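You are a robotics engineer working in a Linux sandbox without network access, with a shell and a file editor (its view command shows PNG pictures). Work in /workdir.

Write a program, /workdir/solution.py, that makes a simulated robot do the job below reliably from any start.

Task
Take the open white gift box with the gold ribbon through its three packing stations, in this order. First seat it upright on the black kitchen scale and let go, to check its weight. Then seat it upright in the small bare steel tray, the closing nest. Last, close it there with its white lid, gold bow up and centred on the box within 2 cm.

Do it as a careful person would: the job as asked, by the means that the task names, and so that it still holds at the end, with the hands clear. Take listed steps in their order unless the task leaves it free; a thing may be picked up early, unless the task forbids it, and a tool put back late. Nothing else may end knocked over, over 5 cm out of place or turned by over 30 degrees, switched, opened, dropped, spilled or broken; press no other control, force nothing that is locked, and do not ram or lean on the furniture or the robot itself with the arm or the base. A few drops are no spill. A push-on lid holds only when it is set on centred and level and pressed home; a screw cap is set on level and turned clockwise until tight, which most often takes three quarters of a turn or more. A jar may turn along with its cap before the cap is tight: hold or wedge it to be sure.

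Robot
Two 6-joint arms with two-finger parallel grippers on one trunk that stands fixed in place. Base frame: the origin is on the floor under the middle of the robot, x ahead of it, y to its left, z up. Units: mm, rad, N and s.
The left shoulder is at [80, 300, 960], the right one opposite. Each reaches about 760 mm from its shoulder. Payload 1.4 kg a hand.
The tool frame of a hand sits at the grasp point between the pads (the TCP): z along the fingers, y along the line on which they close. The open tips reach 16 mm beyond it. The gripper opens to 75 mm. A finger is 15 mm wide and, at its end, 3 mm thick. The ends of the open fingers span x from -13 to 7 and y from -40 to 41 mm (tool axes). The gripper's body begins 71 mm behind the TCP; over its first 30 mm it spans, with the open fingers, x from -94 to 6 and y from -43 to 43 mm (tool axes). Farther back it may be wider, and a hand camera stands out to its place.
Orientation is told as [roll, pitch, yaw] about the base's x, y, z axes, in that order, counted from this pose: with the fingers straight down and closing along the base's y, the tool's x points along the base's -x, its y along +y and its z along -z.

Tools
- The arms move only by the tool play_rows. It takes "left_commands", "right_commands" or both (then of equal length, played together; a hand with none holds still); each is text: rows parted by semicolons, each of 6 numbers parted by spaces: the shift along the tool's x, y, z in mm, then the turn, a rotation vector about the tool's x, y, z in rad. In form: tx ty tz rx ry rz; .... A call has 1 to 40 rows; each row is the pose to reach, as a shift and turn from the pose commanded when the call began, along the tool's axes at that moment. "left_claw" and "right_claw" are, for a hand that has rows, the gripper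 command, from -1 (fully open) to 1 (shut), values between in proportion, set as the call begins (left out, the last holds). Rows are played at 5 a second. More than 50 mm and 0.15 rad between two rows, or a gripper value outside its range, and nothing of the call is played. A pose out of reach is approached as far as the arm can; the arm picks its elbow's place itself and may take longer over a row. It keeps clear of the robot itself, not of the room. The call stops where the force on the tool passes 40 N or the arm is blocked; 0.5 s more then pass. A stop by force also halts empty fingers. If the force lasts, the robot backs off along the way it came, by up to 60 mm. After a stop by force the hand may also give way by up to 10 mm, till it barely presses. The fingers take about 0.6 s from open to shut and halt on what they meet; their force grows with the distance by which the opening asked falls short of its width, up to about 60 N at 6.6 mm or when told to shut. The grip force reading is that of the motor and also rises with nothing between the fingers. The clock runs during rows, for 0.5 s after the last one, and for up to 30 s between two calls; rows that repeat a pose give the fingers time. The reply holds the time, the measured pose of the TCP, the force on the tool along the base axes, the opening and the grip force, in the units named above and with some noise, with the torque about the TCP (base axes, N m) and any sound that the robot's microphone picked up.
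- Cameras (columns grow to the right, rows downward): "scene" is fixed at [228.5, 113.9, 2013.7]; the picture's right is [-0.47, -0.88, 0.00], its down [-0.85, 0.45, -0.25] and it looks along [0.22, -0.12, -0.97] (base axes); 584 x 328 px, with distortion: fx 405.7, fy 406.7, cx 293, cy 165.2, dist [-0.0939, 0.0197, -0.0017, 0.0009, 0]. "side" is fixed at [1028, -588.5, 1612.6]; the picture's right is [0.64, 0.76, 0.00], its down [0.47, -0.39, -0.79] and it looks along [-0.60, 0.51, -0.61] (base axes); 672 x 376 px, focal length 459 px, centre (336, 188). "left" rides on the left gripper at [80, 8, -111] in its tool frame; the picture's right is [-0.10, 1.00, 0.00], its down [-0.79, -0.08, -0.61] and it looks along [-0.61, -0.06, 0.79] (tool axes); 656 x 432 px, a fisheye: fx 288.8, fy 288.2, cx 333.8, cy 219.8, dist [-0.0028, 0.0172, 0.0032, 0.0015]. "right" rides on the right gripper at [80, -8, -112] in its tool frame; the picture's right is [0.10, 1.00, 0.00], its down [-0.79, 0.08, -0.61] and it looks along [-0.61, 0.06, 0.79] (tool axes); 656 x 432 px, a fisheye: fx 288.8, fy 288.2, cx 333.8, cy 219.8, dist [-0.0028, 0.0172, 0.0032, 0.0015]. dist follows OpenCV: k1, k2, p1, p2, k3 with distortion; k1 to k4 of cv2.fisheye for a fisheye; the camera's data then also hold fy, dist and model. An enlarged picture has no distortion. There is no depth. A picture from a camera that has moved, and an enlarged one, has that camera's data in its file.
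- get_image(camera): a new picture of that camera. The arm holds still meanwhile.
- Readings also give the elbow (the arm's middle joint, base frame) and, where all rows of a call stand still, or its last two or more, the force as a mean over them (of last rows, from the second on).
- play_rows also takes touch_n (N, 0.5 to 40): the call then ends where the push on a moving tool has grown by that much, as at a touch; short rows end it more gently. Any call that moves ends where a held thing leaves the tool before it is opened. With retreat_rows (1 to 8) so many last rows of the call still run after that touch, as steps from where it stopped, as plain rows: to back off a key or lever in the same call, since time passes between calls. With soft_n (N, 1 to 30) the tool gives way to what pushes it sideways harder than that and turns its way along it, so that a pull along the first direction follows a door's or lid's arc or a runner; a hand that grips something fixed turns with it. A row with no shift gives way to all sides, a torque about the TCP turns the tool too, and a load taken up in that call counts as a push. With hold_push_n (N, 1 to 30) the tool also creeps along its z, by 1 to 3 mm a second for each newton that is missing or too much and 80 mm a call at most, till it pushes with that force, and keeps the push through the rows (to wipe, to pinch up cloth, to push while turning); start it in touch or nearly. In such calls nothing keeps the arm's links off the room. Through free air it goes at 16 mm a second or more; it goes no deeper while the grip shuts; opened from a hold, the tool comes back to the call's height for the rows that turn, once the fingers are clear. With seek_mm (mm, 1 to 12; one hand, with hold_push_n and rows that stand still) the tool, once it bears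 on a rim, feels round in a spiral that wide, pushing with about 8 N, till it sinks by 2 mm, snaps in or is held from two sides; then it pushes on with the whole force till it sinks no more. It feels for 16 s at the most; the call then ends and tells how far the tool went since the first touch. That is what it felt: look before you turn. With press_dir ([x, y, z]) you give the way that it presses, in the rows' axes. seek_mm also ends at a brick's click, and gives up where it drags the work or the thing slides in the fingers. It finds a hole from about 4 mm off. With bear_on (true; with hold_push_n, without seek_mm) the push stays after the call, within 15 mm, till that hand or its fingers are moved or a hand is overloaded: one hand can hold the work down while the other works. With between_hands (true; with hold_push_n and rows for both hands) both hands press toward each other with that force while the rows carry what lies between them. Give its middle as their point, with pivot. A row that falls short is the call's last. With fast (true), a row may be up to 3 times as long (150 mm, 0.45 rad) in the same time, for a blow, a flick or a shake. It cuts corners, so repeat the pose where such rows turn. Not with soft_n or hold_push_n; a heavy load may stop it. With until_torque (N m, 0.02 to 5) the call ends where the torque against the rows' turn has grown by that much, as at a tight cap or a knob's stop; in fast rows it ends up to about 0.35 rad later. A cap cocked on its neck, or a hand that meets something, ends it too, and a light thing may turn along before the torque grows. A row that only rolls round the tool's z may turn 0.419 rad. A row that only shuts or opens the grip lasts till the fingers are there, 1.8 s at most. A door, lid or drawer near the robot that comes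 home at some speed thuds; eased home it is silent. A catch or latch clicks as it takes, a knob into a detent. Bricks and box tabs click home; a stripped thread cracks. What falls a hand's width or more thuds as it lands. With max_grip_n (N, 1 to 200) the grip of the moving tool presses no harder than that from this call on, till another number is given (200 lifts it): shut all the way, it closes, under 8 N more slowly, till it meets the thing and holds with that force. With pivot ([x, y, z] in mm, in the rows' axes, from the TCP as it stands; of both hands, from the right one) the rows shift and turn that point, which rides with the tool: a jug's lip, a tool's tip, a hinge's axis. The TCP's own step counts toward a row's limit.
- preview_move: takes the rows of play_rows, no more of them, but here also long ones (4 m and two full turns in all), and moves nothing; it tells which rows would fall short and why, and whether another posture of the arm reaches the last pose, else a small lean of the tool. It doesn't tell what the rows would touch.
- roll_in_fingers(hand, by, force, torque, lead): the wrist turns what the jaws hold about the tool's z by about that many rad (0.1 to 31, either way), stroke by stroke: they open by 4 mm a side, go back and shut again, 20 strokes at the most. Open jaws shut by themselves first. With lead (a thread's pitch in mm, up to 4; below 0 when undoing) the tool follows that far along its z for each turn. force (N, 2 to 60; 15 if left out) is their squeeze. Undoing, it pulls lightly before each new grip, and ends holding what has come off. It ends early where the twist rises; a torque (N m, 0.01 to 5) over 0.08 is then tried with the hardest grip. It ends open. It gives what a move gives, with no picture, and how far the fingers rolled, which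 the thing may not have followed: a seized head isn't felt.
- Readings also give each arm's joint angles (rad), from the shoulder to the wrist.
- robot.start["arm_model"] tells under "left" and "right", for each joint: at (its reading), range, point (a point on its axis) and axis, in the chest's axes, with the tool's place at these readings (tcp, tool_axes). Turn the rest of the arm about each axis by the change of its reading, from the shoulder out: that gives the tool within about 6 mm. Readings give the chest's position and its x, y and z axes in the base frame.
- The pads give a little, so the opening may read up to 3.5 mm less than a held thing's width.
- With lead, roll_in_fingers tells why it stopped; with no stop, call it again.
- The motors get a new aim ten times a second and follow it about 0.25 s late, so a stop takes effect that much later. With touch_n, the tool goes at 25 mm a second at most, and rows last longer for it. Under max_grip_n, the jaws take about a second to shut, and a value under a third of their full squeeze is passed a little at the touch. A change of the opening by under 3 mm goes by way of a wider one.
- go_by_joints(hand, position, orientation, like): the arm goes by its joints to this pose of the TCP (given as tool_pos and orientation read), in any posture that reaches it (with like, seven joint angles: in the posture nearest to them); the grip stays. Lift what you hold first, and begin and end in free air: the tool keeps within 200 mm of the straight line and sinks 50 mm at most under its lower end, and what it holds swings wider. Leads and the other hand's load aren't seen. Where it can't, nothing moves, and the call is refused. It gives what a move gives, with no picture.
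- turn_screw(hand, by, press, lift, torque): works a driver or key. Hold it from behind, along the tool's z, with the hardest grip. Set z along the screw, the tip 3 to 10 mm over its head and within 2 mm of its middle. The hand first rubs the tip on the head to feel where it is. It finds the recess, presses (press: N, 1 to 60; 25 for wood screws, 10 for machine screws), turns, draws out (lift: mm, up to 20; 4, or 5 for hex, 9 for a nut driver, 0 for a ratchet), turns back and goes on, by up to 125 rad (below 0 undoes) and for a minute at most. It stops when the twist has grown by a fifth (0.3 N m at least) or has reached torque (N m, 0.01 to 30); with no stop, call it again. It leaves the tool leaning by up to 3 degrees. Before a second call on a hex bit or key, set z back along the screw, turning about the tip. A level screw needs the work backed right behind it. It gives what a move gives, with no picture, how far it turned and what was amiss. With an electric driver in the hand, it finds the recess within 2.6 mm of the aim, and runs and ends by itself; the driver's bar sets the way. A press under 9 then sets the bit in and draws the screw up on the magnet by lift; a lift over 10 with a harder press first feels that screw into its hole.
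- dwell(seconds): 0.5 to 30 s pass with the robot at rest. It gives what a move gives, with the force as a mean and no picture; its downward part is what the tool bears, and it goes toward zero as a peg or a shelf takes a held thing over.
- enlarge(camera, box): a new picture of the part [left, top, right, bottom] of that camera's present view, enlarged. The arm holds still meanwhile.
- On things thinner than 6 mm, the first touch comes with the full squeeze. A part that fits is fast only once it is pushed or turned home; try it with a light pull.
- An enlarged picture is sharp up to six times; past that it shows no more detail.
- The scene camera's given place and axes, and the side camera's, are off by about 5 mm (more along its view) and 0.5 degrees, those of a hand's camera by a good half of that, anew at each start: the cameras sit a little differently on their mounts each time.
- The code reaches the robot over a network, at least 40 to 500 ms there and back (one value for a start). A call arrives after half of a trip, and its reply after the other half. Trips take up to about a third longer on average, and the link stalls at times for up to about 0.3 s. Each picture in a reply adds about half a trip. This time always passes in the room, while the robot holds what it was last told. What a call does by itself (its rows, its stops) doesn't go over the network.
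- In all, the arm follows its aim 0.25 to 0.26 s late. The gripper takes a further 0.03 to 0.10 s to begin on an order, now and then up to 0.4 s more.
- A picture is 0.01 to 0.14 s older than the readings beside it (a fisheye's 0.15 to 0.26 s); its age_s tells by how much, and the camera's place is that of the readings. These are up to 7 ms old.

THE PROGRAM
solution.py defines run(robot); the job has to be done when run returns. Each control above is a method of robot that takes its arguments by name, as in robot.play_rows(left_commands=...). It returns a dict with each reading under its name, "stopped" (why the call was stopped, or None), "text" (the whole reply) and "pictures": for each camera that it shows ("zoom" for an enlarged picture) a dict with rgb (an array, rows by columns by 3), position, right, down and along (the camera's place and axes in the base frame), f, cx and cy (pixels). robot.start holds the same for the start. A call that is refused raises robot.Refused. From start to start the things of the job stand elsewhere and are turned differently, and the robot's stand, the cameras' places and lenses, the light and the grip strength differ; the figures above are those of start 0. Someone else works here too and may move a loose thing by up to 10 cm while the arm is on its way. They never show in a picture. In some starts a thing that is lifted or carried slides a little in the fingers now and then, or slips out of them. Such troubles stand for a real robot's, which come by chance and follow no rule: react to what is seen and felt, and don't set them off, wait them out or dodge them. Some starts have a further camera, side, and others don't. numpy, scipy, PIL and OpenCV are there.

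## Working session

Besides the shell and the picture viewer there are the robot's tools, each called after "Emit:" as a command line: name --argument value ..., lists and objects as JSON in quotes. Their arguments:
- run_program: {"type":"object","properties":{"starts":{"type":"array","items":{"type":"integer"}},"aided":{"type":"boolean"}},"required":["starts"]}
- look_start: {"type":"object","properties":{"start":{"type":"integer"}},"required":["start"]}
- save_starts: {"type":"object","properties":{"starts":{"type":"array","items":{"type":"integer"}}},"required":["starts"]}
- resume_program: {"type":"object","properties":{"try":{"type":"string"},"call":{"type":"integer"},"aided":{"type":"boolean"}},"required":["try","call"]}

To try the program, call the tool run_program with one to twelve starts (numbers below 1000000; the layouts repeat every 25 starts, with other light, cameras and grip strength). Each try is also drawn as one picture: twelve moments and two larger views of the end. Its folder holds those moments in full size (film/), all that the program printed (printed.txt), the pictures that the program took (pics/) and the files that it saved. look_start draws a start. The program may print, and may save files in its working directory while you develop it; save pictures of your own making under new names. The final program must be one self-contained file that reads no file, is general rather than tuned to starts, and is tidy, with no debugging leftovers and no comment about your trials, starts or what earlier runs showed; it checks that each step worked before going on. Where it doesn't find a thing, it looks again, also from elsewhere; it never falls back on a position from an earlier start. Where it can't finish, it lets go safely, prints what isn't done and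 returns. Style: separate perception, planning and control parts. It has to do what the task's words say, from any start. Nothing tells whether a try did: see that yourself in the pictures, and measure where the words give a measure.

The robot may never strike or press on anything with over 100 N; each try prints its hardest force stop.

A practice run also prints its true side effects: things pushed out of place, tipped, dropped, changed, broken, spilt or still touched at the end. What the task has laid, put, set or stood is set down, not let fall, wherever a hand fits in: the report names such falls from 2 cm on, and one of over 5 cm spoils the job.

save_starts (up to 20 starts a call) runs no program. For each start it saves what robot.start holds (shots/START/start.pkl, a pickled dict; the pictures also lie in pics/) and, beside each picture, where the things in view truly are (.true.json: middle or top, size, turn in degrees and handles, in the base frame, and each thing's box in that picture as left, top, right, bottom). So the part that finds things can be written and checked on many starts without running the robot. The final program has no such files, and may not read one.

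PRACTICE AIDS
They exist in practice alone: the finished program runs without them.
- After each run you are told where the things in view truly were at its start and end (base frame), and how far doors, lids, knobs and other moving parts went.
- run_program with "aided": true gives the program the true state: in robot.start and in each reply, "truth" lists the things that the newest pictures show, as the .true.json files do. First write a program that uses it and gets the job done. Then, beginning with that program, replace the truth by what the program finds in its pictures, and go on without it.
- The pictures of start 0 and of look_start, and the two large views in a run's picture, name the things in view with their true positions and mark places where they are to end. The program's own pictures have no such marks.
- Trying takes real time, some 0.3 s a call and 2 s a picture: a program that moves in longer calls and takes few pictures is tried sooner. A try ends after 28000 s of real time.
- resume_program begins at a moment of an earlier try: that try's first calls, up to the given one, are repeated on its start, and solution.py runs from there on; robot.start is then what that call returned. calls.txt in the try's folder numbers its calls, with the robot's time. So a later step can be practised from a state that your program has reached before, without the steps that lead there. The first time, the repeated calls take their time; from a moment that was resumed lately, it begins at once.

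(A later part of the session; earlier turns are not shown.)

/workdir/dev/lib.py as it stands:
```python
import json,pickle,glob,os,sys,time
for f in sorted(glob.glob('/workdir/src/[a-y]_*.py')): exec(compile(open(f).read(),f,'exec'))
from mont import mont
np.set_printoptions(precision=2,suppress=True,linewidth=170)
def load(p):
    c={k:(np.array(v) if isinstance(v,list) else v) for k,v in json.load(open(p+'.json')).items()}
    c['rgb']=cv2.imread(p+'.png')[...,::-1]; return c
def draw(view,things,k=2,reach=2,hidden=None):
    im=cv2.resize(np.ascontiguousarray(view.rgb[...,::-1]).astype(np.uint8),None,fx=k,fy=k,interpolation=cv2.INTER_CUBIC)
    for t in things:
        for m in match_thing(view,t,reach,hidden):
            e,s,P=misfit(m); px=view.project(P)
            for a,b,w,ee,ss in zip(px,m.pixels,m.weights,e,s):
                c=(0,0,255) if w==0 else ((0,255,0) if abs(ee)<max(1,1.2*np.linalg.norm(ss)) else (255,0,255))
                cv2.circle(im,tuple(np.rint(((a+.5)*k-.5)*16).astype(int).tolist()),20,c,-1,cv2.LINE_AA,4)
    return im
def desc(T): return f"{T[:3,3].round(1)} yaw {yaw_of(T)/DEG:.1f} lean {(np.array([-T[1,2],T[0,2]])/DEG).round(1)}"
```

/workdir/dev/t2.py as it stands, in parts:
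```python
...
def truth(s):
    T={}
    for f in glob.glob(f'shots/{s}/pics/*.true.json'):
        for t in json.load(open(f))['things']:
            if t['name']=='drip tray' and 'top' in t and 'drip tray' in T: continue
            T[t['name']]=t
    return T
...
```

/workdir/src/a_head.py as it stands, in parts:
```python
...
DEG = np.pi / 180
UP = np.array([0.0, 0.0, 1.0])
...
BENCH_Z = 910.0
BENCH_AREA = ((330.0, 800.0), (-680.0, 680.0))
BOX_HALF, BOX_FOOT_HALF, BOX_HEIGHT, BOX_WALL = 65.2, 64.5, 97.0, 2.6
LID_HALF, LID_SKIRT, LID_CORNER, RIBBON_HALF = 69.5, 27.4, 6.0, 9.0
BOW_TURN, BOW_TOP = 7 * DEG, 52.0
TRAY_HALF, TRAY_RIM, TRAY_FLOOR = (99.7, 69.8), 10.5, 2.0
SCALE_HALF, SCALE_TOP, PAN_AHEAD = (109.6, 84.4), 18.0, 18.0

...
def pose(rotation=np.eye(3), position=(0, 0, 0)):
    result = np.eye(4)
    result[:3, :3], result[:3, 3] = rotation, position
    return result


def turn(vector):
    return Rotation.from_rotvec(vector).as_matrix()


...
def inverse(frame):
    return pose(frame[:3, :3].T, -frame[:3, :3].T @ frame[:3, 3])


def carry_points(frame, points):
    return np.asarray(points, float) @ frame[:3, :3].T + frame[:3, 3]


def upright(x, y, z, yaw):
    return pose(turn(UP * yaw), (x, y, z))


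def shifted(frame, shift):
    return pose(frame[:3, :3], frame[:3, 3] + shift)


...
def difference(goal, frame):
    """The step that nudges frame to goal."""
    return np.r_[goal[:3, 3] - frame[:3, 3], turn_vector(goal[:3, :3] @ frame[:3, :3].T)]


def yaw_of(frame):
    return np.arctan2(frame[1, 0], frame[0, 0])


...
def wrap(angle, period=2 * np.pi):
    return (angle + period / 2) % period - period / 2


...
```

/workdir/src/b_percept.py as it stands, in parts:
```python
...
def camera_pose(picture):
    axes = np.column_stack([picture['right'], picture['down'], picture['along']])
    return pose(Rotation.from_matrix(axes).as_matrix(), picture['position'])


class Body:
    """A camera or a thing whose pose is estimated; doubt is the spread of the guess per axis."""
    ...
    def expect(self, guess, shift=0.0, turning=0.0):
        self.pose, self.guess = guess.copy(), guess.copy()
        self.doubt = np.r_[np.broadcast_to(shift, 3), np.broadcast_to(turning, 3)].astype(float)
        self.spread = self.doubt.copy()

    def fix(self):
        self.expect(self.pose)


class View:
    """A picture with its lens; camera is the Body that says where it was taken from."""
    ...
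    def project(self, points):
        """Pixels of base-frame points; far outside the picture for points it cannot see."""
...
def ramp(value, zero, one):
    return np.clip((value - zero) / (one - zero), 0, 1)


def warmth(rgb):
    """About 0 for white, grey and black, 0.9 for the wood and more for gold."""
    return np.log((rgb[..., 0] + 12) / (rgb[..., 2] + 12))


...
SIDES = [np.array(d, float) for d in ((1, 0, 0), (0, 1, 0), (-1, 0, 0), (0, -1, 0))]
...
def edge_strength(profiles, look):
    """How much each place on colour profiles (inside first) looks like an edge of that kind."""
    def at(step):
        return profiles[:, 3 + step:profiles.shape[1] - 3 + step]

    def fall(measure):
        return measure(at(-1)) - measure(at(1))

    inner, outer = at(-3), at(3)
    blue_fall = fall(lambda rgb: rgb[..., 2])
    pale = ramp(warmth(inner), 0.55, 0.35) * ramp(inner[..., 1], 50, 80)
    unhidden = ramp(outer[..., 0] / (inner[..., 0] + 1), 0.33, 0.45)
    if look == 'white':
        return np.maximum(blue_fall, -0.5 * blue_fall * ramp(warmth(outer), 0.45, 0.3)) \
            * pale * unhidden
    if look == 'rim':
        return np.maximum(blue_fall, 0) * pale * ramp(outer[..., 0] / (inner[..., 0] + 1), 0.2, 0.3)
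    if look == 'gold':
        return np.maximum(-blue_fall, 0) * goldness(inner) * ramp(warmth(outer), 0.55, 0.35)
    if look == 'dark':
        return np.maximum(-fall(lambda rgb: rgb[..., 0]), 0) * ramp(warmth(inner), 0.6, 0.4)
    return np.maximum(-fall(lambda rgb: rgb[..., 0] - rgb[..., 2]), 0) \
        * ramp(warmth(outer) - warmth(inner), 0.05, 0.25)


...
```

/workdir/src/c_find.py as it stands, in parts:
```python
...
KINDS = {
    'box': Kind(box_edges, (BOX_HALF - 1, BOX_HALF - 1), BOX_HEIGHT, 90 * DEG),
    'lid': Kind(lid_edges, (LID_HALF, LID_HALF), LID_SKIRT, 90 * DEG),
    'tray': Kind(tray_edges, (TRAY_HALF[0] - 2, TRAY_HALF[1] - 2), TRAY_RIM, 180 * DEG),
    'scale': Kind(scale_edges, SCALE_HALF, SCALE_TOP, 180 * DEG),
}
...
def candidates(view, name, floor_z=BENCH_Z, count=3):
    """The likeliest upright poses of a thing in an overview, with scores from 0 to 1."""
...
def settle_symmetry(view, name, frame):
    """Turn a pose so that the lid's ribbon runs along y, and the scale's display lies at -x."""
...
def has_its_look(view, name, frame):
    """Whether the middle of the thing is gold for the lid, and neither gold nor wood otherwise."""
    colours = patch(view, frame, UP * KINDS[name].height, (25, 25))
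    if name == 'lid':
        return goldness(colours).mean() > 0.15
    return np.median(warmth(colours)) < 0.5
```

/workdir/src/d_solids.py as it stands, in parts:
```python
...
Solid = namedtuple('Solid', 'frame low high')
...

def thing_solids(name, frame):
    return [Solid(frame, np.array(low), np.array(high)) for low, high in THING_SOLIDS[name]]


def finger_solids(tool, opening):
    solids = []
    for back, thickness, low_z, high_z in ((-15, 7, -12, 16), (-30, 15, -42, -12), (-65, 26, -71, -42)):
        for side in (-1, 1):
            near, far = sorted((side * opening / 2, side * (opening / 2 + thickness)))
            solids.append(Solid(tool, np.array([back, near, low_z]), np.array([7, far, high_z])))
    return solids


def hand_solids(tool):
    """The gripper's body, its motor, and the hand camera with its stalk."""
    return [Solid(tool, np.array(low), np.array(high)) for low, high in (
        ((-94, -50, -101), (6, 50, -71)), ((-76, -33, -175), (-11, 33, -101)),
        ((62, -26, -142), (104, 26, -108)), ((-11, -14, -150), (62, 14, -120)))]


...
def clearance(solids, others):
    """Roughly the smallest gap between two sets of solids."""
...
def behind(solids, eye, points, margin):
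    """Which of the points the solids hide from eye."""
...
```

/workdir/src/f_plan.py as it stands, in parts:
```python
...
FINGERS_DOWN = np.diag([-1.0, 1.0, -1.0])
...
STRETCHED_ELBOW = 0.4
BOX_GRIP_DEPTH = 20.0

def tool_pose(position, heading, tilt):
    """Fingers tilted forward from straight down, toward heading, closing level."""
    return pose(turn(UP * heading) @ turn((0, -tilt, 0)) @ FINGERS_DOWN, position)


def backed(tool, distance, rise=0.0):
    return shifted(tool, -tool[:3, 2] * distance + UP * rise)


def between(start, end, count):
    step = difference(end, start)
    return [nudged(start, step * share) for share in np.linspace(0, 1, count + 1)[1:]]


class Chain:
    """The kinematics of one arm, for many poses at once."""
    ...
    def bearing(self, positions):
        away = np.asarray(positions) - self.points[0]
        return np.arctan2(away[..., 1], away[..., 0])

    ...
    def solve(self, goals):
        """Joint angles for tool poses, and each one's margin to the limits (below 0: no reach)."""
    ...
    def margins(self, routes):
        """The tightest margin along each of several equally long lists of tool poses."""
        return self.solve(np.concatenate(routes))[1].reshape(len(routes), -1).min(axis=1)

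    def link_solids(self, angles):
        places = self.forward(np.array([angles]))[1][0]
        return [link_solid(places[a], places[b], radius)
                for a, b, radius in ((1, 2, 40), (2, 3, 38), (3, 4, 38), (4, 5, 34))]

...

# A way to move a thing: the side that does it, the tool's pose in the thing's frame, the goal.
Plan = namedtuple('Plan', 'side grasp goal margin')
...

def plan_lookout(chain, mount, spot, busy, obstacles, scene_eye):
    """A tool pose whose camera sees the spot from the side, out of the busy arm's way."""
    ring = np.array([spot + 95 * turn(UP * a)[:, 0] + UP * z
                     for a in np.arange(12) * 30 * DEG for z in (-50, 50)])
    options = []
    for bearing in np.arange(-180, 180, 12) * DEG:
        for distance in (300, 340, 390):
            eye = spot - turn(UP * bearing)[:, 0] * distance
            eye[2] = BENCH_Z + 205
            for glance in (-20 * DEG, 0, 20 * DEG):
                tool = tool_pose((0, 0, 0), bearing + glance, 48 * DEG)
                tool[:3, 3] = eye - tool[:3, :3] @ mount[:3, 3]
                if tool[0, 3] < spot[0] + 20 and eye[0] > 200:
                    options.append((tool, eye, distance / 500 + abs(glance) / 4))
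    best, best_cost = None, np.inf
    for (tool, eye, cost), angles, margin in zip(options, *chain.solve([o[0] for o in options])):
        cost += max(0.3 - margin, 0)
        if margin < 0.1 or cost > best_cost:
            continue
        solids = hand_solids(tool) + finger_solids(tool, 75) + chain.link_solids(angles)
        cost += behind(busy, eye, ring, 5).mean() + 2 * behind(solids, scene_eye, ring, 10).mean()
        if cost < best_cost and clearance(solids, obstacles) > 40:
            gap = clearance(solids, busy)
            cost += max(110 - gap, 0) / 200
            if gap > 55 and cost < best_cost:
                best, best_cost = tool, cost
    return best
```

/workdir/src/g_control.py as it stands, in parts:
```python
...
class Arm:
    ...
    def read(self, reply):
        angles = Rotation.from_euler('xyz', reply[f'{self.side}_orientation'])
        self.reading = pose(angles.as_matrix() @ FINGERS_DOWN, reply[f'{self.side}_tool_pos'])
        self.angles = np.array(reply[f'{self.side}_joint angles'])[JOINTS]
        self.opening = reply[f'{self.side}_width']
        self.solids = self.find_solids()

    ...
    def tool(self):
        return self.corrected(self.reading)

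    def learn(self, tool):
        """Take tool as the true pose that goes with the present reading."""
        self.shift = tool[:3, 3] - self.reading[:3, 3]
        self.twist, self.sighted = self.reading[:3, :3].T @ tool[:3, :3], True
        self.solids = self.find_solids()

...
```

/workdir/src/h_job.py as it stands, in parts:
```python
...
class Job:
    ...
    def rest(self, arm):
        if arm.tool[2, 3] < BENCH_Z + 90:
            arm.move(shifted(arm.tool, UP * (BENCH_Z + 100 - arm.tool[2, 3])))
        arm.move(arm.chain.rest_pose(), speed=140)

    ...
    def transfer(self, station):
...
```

View /workdir/v/m.png

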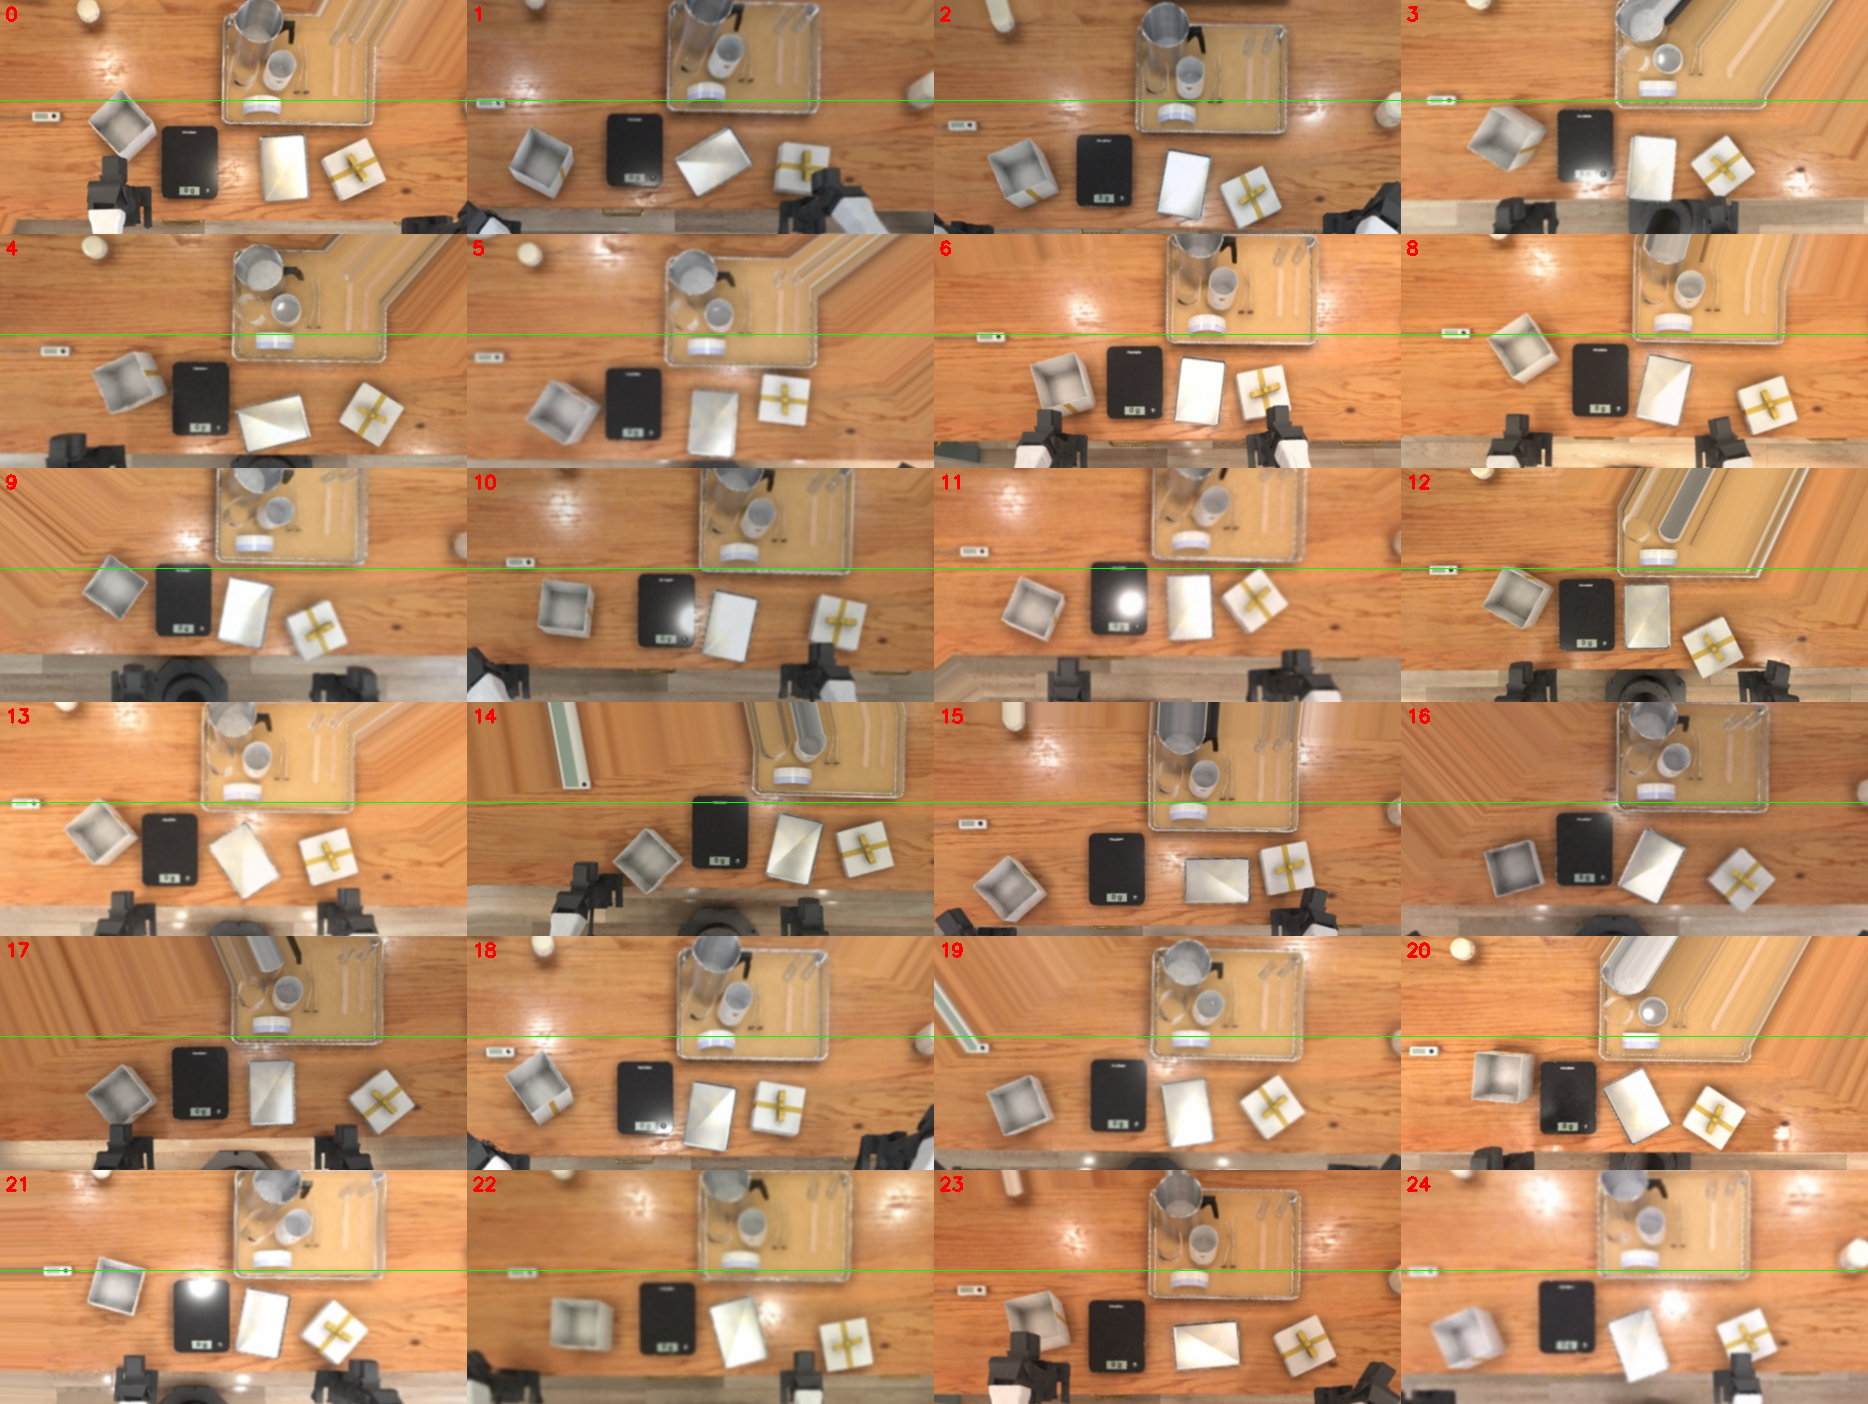

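```bash
cd /workdir; python3 - <<'EOF'
import re
def sub(path, old, new):
    s=open(path).read(); assert s.count(old)==1,(path,old,s.count(old)); open(path,'w').write(s.replace(old,new))
sub('src/b_percept.py','''    unhidden = ramp(outer[..., 0] / (inner[..., 0] + 1), 0.33, 0.45)
    if look == 'white':
        return np.maximum(blue_fall, -0.5 * blue_fall * ramp(warmth(outer), 0.45, 0.3)) \\
            * pale * unhidden
''','''    if look == 'white':
        return np.maximum(blue_fall, -0.5 * blue_fall * ramp(warmth(outer), 0.45, 0.3)) * pale
''')
sub('src/a_head.py','''BOW_TURN, BOW_TOP = 7 * DEG, 52.0
''','''BOW_TURN, BOW_TOP = 7 * DEG, 52.0
LID_OVERLAP = 25.0
''')
sub('src/d_solids.py','''((-15, 7, -12, 16), (-30, 15, -42, -12), (-65, 26, -71, -42))''','''((-15, 7, -12, 16), (-45, 15, -42, -12), (-94, 28, -78, -42))''')
sub('src/d_solids.py','''

def thing_solids(''','''BENCH_SOLID = Solid(pose(), np.array([BENCH_AREA[0][0], -1500, 0]), np.array([1500, 1500, BENCH_Z]))


def thing_solids(''')
EOF
cat > src/e_world.py <<'EOF'


# ================================================================ perception: the bench

class Trouble(Exception):
    """A step did not work out."""


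# What each portable thing may stand on, and how far its foot then is above that one's foot.
SUPPORTS = {
    'box': {'scale': SCALE_TOP, 'tray': TRAY_FLOOR},
    'lid': {'box': BOX_HEIGHT - LID_OVERLAP, 'scale': SCALE_TOP, 'tray': TRAY_FLOOR},
}


def flat(shift, turning):
    """The doubt of a thing that stands level."""
    return (shift, shift, 0), (0, 0, turning)


class World:
    """Where the things are, in the frame that the scene camera gives to the bench."""

    def __init__(self, robot, arms):
        self.robot, self.arms = robot, arms
        self.scene = Body(camera_pose(robot.start['pictures']['scene']))
        self.things, self.close_ups = {}, {}

    def __getitem__(self, name):
        return self.things[name]

    def solids(self, but=()):
        return [solid for name, thing in self.things.items() if name not in but
                for solid in thing_solids(name, thing.pose)]

    def hidden(self, view, thing, points):
        """Which of a thing's points lie behind another thing or an arm."""
        eye = view.camera.pose[:3, 3]
        own = [name for name, known in self.things.items() if known.edges is thing.edges]
        arms = [solid for arm in self.arms.values() for solid in arm.solids]
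        lifted = points + UP * 4 * (points[:, 2:] < BENCH_Z + SCALE_TOP + 4)
        return behind(self.solids(but=own), eye, lifted, 1.5) | behind(arms, eye, points, 6)

    def fit(self, pairs, reach_mm):
        return fit(pairs, reach_mm, self.hidden)

    # ---- pictures

    def camera(self, name):
        """The named camera, where it is believed to be now."""
        if name in self.arms:
            return Body(self.arms[name].tool @ self.arms[name].mount)
        return self.scene if name == 'scene' else Body(camera_pose(self.robot.start['pictures'][name]))

    def picture(self, name):
        return View(self.robot.get_image(camera=name)['pictures'][name], self.camera(name))

    def enlarged(self, name, solids, border):
        """A sharp picture of the place that the solids take up, or None if it is out of view."""
        lens = View(self.robot.start['pictures'][name], self.camera(name))
        corners = np.stack(np.meshgrid(*[(0, 1)] * 3), axis=-1).reshape(-1, 3)
        pixels = lens.project(np.vstack([
            carry_points(s.frame, s.low - border + corners * (s.high - s.low + 2 * border))
            for s in solids]))
        pixels = np.clip(pixels[pixels[:, 0] > -1e3], 0, lens.size)
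        if len(pixels) == 0 or np.ptp(pixels, axis=0).min() < 15:
            return None
        box = [round(float(v), 1) for v in (*pixels.min(axis=0), *pixels.max(axis=0))]
        return View(self.robot.enlarge(camera=name, box=box)['pictures']['zoom'], lens.camera)

    # ---- things at rest

    def floor_under(self, name, position):
        """The height at which the thing's foot would stand there."""
        for base, rise in SUPPORTS.get(name, {}).items():
            if base in self.things:
                local = carry_points(inverse(self[base].pose), position)
                if np.all(np.abs(local[:2]) < KINDS[base].half):
                    return self[base].pose[2, 3] + rise
        return BENCH_Z

    def place(self, view, name, guess, reach_mm, lean):
        """Fit a thing near guess, level or free to lean. Gives its share of outline and its pose."""
        thing = Body(guess, (reach_mm, reach_mm, 5 * lean), np.array([8 * lean, 8 * lean, 5]) * DEG,
                     KINDS[name].edges)
        self.fit([(view, thing)], reach_mm)
        thing.expect(settle_symmetry(view, name, thing.pose), thing.doubt[:3], thing.doubt[3:])
        return self.fit([(view, thing)], 2)[0] * has_its_look(view, name, thing.pose), thing.pose

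    def confirm(self, name, guess, reach_mm):
        """Look closely from above for a thing at rest near guess. Tells whether it is there."""
        level = upright(*guess[:2, 3], self.floor_under(name, guess[:3, 3]), yaw_of(guess))
        view = self.enlarged('scene', thing_solids(name, level), reach_mm)
        if view is None:
            return False
        share, frame = self.place(view, name, level, reach_mm, lean=False)
        if share < 0.85 and name in SUPPORTS:
            leaning = self.place(view, name, shifted(level, UP * 6), reach_mm + 6, lean=True)
            if leaning[0] > max(share + 0.15, 0.7):
                share, frame = leaning
        if share > 0.6:
            self.things[name], self.close_ups[name] = Body(frame, edges=KINDS[name].edges), view
        return share > 0.6

    def search(self, name, view):
        """Search all the bench in the view for a thing. Tells whether it was found."""
        floors = [BENCH_Z] + [self[base].pose[2, 3] + rise for base, rise in
                              SUPPORTS.get(name, {}).items() if base in self.things and rise > 10]
        options = [(score, guess) for floor in floors for score, guess in candidates(view, name, floor)
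                   if score > 0.1 and abs(self.floor_under(name, guess[:3, 3]) - floor) < 20]
        options.sort(key=lambda option: -option[0])
        reach_mm = 12 if view.camera is self.scene else 28
        return any(self.confirm(name, guess, reach_mm) for _, guess in options[:4])

    def look_for(self, name):
        """Bring a thing's pose up to date from above. Tells whether it was seen."""
        if name in self.things and self.confirm(name, self[name].pose, 10):
            return True
        return self.search(name, self.picture('scene'))

    def calibrate(self):
        """Work out from the things' known sizes how the scene camera stands to the bench."""
        self.scene.expect(self.scene.pose, (3, 3, 8), 0.5 * DEG)
        for thing in self.things.values():
            thing.expect(thing.pose, *flat(30, 3 * DEG))
        self.fit([(self.close_ups[name], thing) for name, thing in self.things.items()], 3)
        for body in (self.scene, *self.things.values()):
            body.fix()

    # ---- hand cameras

    def sight(self, arm, name, shift, turning):
        """Learn the arm's true pose, doubtful by shift and turning, from its view of a thing at rest.

        Tells whether the thing was seen where it should be."""
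        view = self.picture(arm.side)
        camera, guess = view.camera, view.camera.pose
        starts = [(0, 0)] + [(a, b) for a in (-1, 0, 1) for b in (-1, 0, 1) if a or b]
        best_share, best_pose = 0, guess
        for pitch, yaw in starts:
            camera.expect(guess, shift, turning)
            camera.pose = guess @ pose(turn(np.array([pitch, yaw, 0]) * 1.25 * turning))
            share = self.fit([(view, self[name])], min(2.5 * shift, 25))[0]
            if share > best_share and np.all(np.abs(difference(camera.pose, guess)) < 3 * camera.doubt):
                best_share, best_pose = share, camera.pose
            if best_share > 0.8:
                break
        if best_share > 0.55:
            arm.learn(best_pose @ inverse(arm.mount))
        return best_share > 0.55

    def track(self, name, guess, base, watcher, reach_mm):
        """Fit a thing, free in all axes, and the thing under it, from above and from the side.

        Tells for each of the two whether it was seen."""
        thing, under = self[name], self[base]
        solids = thing_solids(name, guess) + thing_solids(base, under.pose)
        views = [self.enlarged(camera, solids, reach_mm / 2) for camera in ('scene', watcher.side)]
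        if None in views:
            return False, False
        camera = views[1].camera
        camera_guess, under_guess = camera.pose, under.pose
        outcomes = []
        for sunk, reach in ((0, reach_mm), (12, 14), (0, 30)):
            camera.expect(camera_guess, 0.5, 0.1 * DEG)
            thing.expect(shifted(guess, -UP * sunk), reach, min(reach, 14) * 0.5 * DEG)
            under.expect(under_guess, *flat(reach / 3, 1.5 * DEG))
            shares = self.fit([(view, body) for body in (thing, under) for view in views], reach)
            outcomes.append((shares, thing.pose, under.pose, camera.pose))
            if min(shares[:2]) > 0.65 and max(shares[2:]) > 0.75:
                break
        shares, thing_pose, under_pose, camera_found = max(outcomes, key=lambda o: sum(o[0]))
        debug_shares(shares, len(outcomes))
        seen = min(shares[:2]) > 0.35 and max(shares[:2]) > 0.6, max(shares[2:]) > 0.65
        thing.expect(thing_pose if seen[0] else guess)
        under.expect(under_pose if seen[1] else under_guess)
        if all(seen):
            watcher.learn(camera_found @ inverse(watcher.mount))
        return seen
EOF
python3 - <<'EOF'
s=open('/workdir/src/f_plan.py').read()
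a=s.index('# A way to move a thing'); b=s.index('def plan_lookout')
s=s[:a]+'''# A way to move a thing: the side that does it, the tool's pose in the thing's frame, the thing's
# pose once the closing fingers have turned it, its goal, and the height at which its foot travels.
Plan = namedtuple('Plan', 'side grasp start goal lift_z margin')


def box_grasps():
    """Pinches on the middle of a wall, the fingers leaning along it and clear of the next wall."""
    for tilt in np.arange(35, 61, 5) * DEG:
        depth = min(BOX_GRIP_DEPTH, BOX_HALF / np.tan(tilt) - 7 / np.sin(tilt) - 10)
        for out in SIDES:
            spot = out * (BOX_HALF - BOX_WALL / 2) + UP * (BOX_HEIGHT - depth)
            for heading in np.arctan2(out[1], out[0]) + np.array([-90, 90]) * DEG:
                yield tool_pose(spot, heading, tilt)


def bow_grasps():
    """Pinches across the bow's knot, with the fingertips just clear of the lid."""
    for tilt in np.arange(25, 56, 5) * DEG:
        tips_below = 16 * np.cos(tilt) + 7 * np.sin(tilt)
        for heading in (BOW_TURN, BOW_TURN + np.pi):
            spot = UP * (LID_SKIRT + 2 + tips_below) - turn(UP * heading)[:, 0] * 5
            yield tool_pose(spot, heading, tilt)


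def quarter_turns(frame):
    return [frame @ upright(0, 0, 0, k * 90 * DEG) for k in range(4)]


def lifted(frame, z):
    return upright(*frame[:2, 3], z, yaw_of(frame))


def travel_height(name, start, goal, lowest, obstacles):
    """The least height for the thing's foot, from lowest up, that clears the things on its way."""
    for z in lowest + np.arange(0, 150, 15):
        way = between(lifted(start, z), lifted(goal, z), 6)
        if clearance([s for frame in way for s in thing_solids(name, frame)], obstacles) > 20:
            break
    return z


def plan_transfer(chains, start, goals, grasps, lift_z, obstacles):
    """The plan that best reaches a thing at start and takes it to one of the goals, or None."""
    options = []
    for side, chain in chains.items():
        def faces_away(tool):
            heading = np.arctan2(tool[1, 2], tool[0, 2])
            return abs(wrap(heading - chain.bearing(tool[:3, 3]))) < 85 * DEG and abs(heading) < 105 * DEG

        pairs = [(grasp, goal) for grasp in grasps for goal in goals
                 if faces_away(start @ grasp) and faces_away(goal @ grasp)]
        if not pairs:
            continue
        routes = [[tool for end in (start, goal) for tool in (
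            end @ grasp, backed(end @ grasp, 70), lifted(end, lift_z) @ grasp)] for grasp, goal in pairs]
        for (grasp, goal), route, margin in zip(pairs, routes, chain.margins(routes)):
            swing = np.linalg.norm(difference(goal, start)[3:])
            merit = min(margin, 0.35) - 0.5 * abs(np.arccos(-grasp[2, 2]) - 43 * DEG) - 0.03 * swing
            if margin > 0.03:
                options.append((merit, Plan(side, grasp, start, goal, lift_z, margin), route))
    for _, plan, route in sorted(options, key=lambda option: -option[0]):
        if clearance([s for tool in route for s in hand_solids(tool)], obstacles + [BENCH_SOLID]) > 12:
            return plan
    return None


def plan_move(chains, name, start, goals, lift_z, obstacles):
    """Plan a transfer. A bow that lies across the arm is gripped askew, which turns the lid."""
    grasps = list(box_grasps() if name == 'box' else bow_grasps())
    plans = []
    for skew in (0,) if name == 'box' else (0, 12, -12, 22, -22, 32, -32):
        plan = plan_transfer(chains, start @ upright(0, 0, 0, skew * DEG), goals, grasps, lift_z, obstacles)
        if plan is not None:
            plans.append(plan)
            if plan.margin > 0.15:
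                break
    return max(plans, key=lambda plan: plan.margin, default=None)


'''+s[b:]
s=s.replace('BOX_GRIP_DEPTH = 20.0','BOX_GRIP_DEPTH = 30.0')
open('/workdir/src/f_plan.py','w').write(s)
EOF
cat > dev/t4.py <<'EOF'
from lib import *
from t2 import truth
for s in [x for x in range(25) if x!=7]:
    d=pickle.load(open(f'shots/{s}/start.pkl','rb')); T=truth(s)
    ch={h:Chain(d,h) for h in ('left','right')}
    mk=lambda t,dy=0: upright(*t.get('centre',t.get('top'))[:2],910,(t['yaw']+dy)*DEG)
    box=mk(T['gift box']); lid=mk(T['box lid']); tray=mk(T['drip tray']); pan=shifted(mk(T['kitchen scale pan'],90),UP*18)
    t0=time.time();out=[]
    f=lambda p,st: 'NONE' if p is None else f"{p.side[0]} t{np.arccos(-p.grasp[2,2])/DEG:.0f} m{p.margin:.2f} sk{wrap(yaw_of(p.start)-yaw_of(st))/DEG:.0f} z{p.lift_z:.0f} hd {np.arctan2((p.start@p.grasp)[1,2],(p.start@p.grasp)[0,2])/DEG:.0f}>{np.arctan2((p.goal@p.grasp)[1,2],(p.goal@p.grasp)[0,2])/DEG:.0f}"
    for n,st,goal,lz,ob in (('box',box,pan,960,thing_solids('lid',lid)),('box',pan,shifted(tray,UP*2),960,thing_solids('lid',lid)),('lid',lid,shifted(tray,UP*74),1041,thing_solids('box',tray))):
        lz=travel_height(n,st,goal,lz,ob)
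        p=plan_move(ch,n,st,quarter_turns(goal),lz,ob); o=f(p,st)
        if p:
            oth='left' if p.side=='right' else 'right'
            tools=[shifted(p.goal@p.grasp,UP*20)]; busy=[x for t,a in zip(tools,ch[p.side].solve(tools)[0]) for x in hand_solids(t)+finger_solids(t,75)+ch[p.side].link_solids(a)]
            R=Rotation.from_euler('xyz',d[oth+'_orientation']).as_matrix()@FINGERS_DOWN
            mount=inverse(pose(R,d[oth+'_tool_pos']))@camera_pose(d['pictures'][oth])
            spot=np.r_[goal[:2,3],975]
            lk=plan_lookout(ch[oth],mount,spot,busy,ob+thing_solids('box',goal),d['pictures']['scene']['position'])
            if lk is None: o+=' noLK'
            else: e=(lk@mount)[:3,3]-spot; o+=f" lk {np.arctan2(e[1],e[0])/DEG:.0f}/{np.hypot(*e[:2]):.0f}"
        out.append(o)
    print(s,' | '.join(out),f'{time.time()-t0:.1f}s')
EOF
python3 dev/t4.py
```

```text
0 l t45 m0.69 sk0 z960 hd 44>0 lk -108/300 | l t55 m0.48 sk0 z960 hd 0>-86 lk -108/300 | r t45 m0.49 sk0 z1041 hd 32>11 lk 108/340 0.3s
1 l t45 m0.61 sk0 z960 hd -27>-0 lk -108/390 | l t45 m0.52 sk0 z960 hd 0>-58 lk -108/390 | r t45 m0.38 sk0 z1041 hd 1>39 lk 120/390 0.4s
2 l t45 m0.82 sk0 z960 hd 24>-0 lk -108/390 | l t45 m0.81 sk0 z960 hd 0>-10 lk -120/300 | r t55 m0.37 sk12 z1041 hd -46>-3 lk 108/390 0.4s
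3 l t45 m0.44 sk0 z960 hd -32>-0 lk -108/390 | l t45 m0.73 sk0 z960 hd 0>-5 lk -120/300 | r t45 m0.46 sk0 z1041 hd 44>2 lk 108/340 0.4s
4 l t45 m0.58 sk0 z960 hd 25>-0 lk -108/390 | l t45 m0.58 sk0 z960 hd 0>-76 lk -108/300 | r t55 m0.30 sk-22 z1041 hd 43>21 lk 120/340 0.4s
5 l t45 m0.67 sk0 z960 hd -33>-0 lk -108/390 | l t45 m0.78 sk0 z960 hd 0>-4 lk -132/340 | r t45 m0.52 sk0 z1041 hd -0>3 lk 120/390 0.4s
6 l t45 m0.72 sk0 z960 hd 16>0 lk -120/340 | l t50 m0.31 sk0 z960 hd 0>-7 lk -132/340 | r t45 m0.37 sk32 z1041 hd -40>-0 lk 108/390 0.5s
8 l t45 m0.49 sk0 z960 hd 33>0 lk -120/300 | l t50 m0.42 sk0 z960 hd 0>-12 lk -120/300 | r t45 m0.37 sk0 z1041 hd 26>-5 lk 120/390 0.4s
9 l t50 m0.40 sk0 z960 hd 55>-0 lk -132/340 | l t50 m0.40 sk0 z960 hd 0>-11 lk -120/300 | r t55 m0.25 sk12 z1041 hd -47>-4 lk 120/390 0.4s
10 l t45 m0.72 sk0 z960 hd -6>0 lk -120/300 | l t50 m0.53 sk0 z960 hd 0>-11 lk -120/300 | r t50 m0.32 sk32 z1041 hd -63>-4 lk 108/390 0.5s
11 l t45 m0.40 sk0 z960 hd 67>-0 lk -132/340 | l t60 m0.46 sk0 z960 hd 0>3 lk -120/340 | r t55 m0.39 sk12 z1041 hd -33>10 lk 120/390 0.4s
12 l t45 m0.44 sk0 z960 hd -30>-0 lk -108/390 | l t45 m0.33 sk0 z960 hd 0>1 lk -120/340 | r t55 m0.57 sk0 z1041 hd 33>8 lk 120/390 0.5s
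13 l t45 m0.73 sk0 z960 hd 41>0 lk -132/340 | l t45 m0.62 sk0 z960 hd 0>-57 lk -108/390 | r t50 m0.58 sk0 z1041 hd 23>40 lk 120/340 0.4s
14 r t60 m0.23 sk0 z960 hd 46>-0 lk 120/340 | r t50 m0.34 sk0 z960 hd 0>-12 lk 120/390 | r t55 m0.32 sk0 z1041 hd 23>-5 lk 120/390 0.3s
15 l t45 m0.76 sk0 z960 hd 41>-0 lk -108/390 | l t55 m0.36 sk0 z960 hd 0>0 lk -120/340 | r t45 m0.54 sk32 z1041 hd -40>7 lk 108/340 0.5s
16 l t45 m0.82 sk0 z960 hd 15>0 lk -120/300 | l t45 m0.54 sk0 z960 hd 0>-26 lk -120/300 | r t55 m0.36 sk0 z1041 hd 53>71 lk 108/340 0.3s
17 l t45 m0.72 sk0 z960 hd 38>-0 lk -120/300 | l t55 m0.35 sk0 z960 hd 0>1 lk -144/390 | r t50 m0.33 sk-12 z1041 hd 33>8 lk 108/340 0.4s
18 l t45 m0.88 sk0 z960 hd 35>0 lk -108/300 | l t45 m0.81 sk0 z960 hd 0>-10 lk -120/300 | r t45 m0.46 sk0 z1041 hd -3>-3 lk 120/390 0.3s
19 l t45 m0.75 sk0 z960 hd 22>-0 lk -108/390 | l t45 m0.49 sk0 z960 hd 0>9 lk -120/340 | r t45 m0.38 sk0 z1041 hd -47>16 lk 108/340 0.4s
20 l t45 m0.82 sk0 z960 hd -5>-0 lk -108/390 | l t45 m0.82 sk0 z960 hd 0>-63 lk -108/390 | r t45 m0.54 sk0 z1041 hd -26>34 lk 120/340 0.4s
21 l t50 m0.40 sk0 z960 hd -16>0 lk -108/390 | l t50 m0.39 sk0 z960 hd 0>-11 lk -120/300 | r t55 m0.33 sk0 z1041 hd 56>-4 lk 108/390 0.5s
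22 l t45 m0.72 sk0 z960 hd -3>-0 lk -120/340 | l t50 m0.33 sk0 z960 hd 0>-75 lk -120/340 | r t55 m0.37 sk0 z1041 hd -73>22 lk 120/340 0.4s
23 l t45 m0.75 sk0 z960 hd 14>-0 lk -108/390 | l t50 m0.33 sk0 z960 hd 0>5 lk -132/340 | r t50 m0.43 sk0 z1041 hd 33>12 lk 108/340 0.4s
24 l t45 m0.64 sk0 z960 hd 23>-0 lk -108/390 | l t45 m0.37 sk0 z960 hd 0>20 lk -132/390 | r t45 m0.53 sk0 z1041 hd 29>27 lk 120/340 0.3s
```

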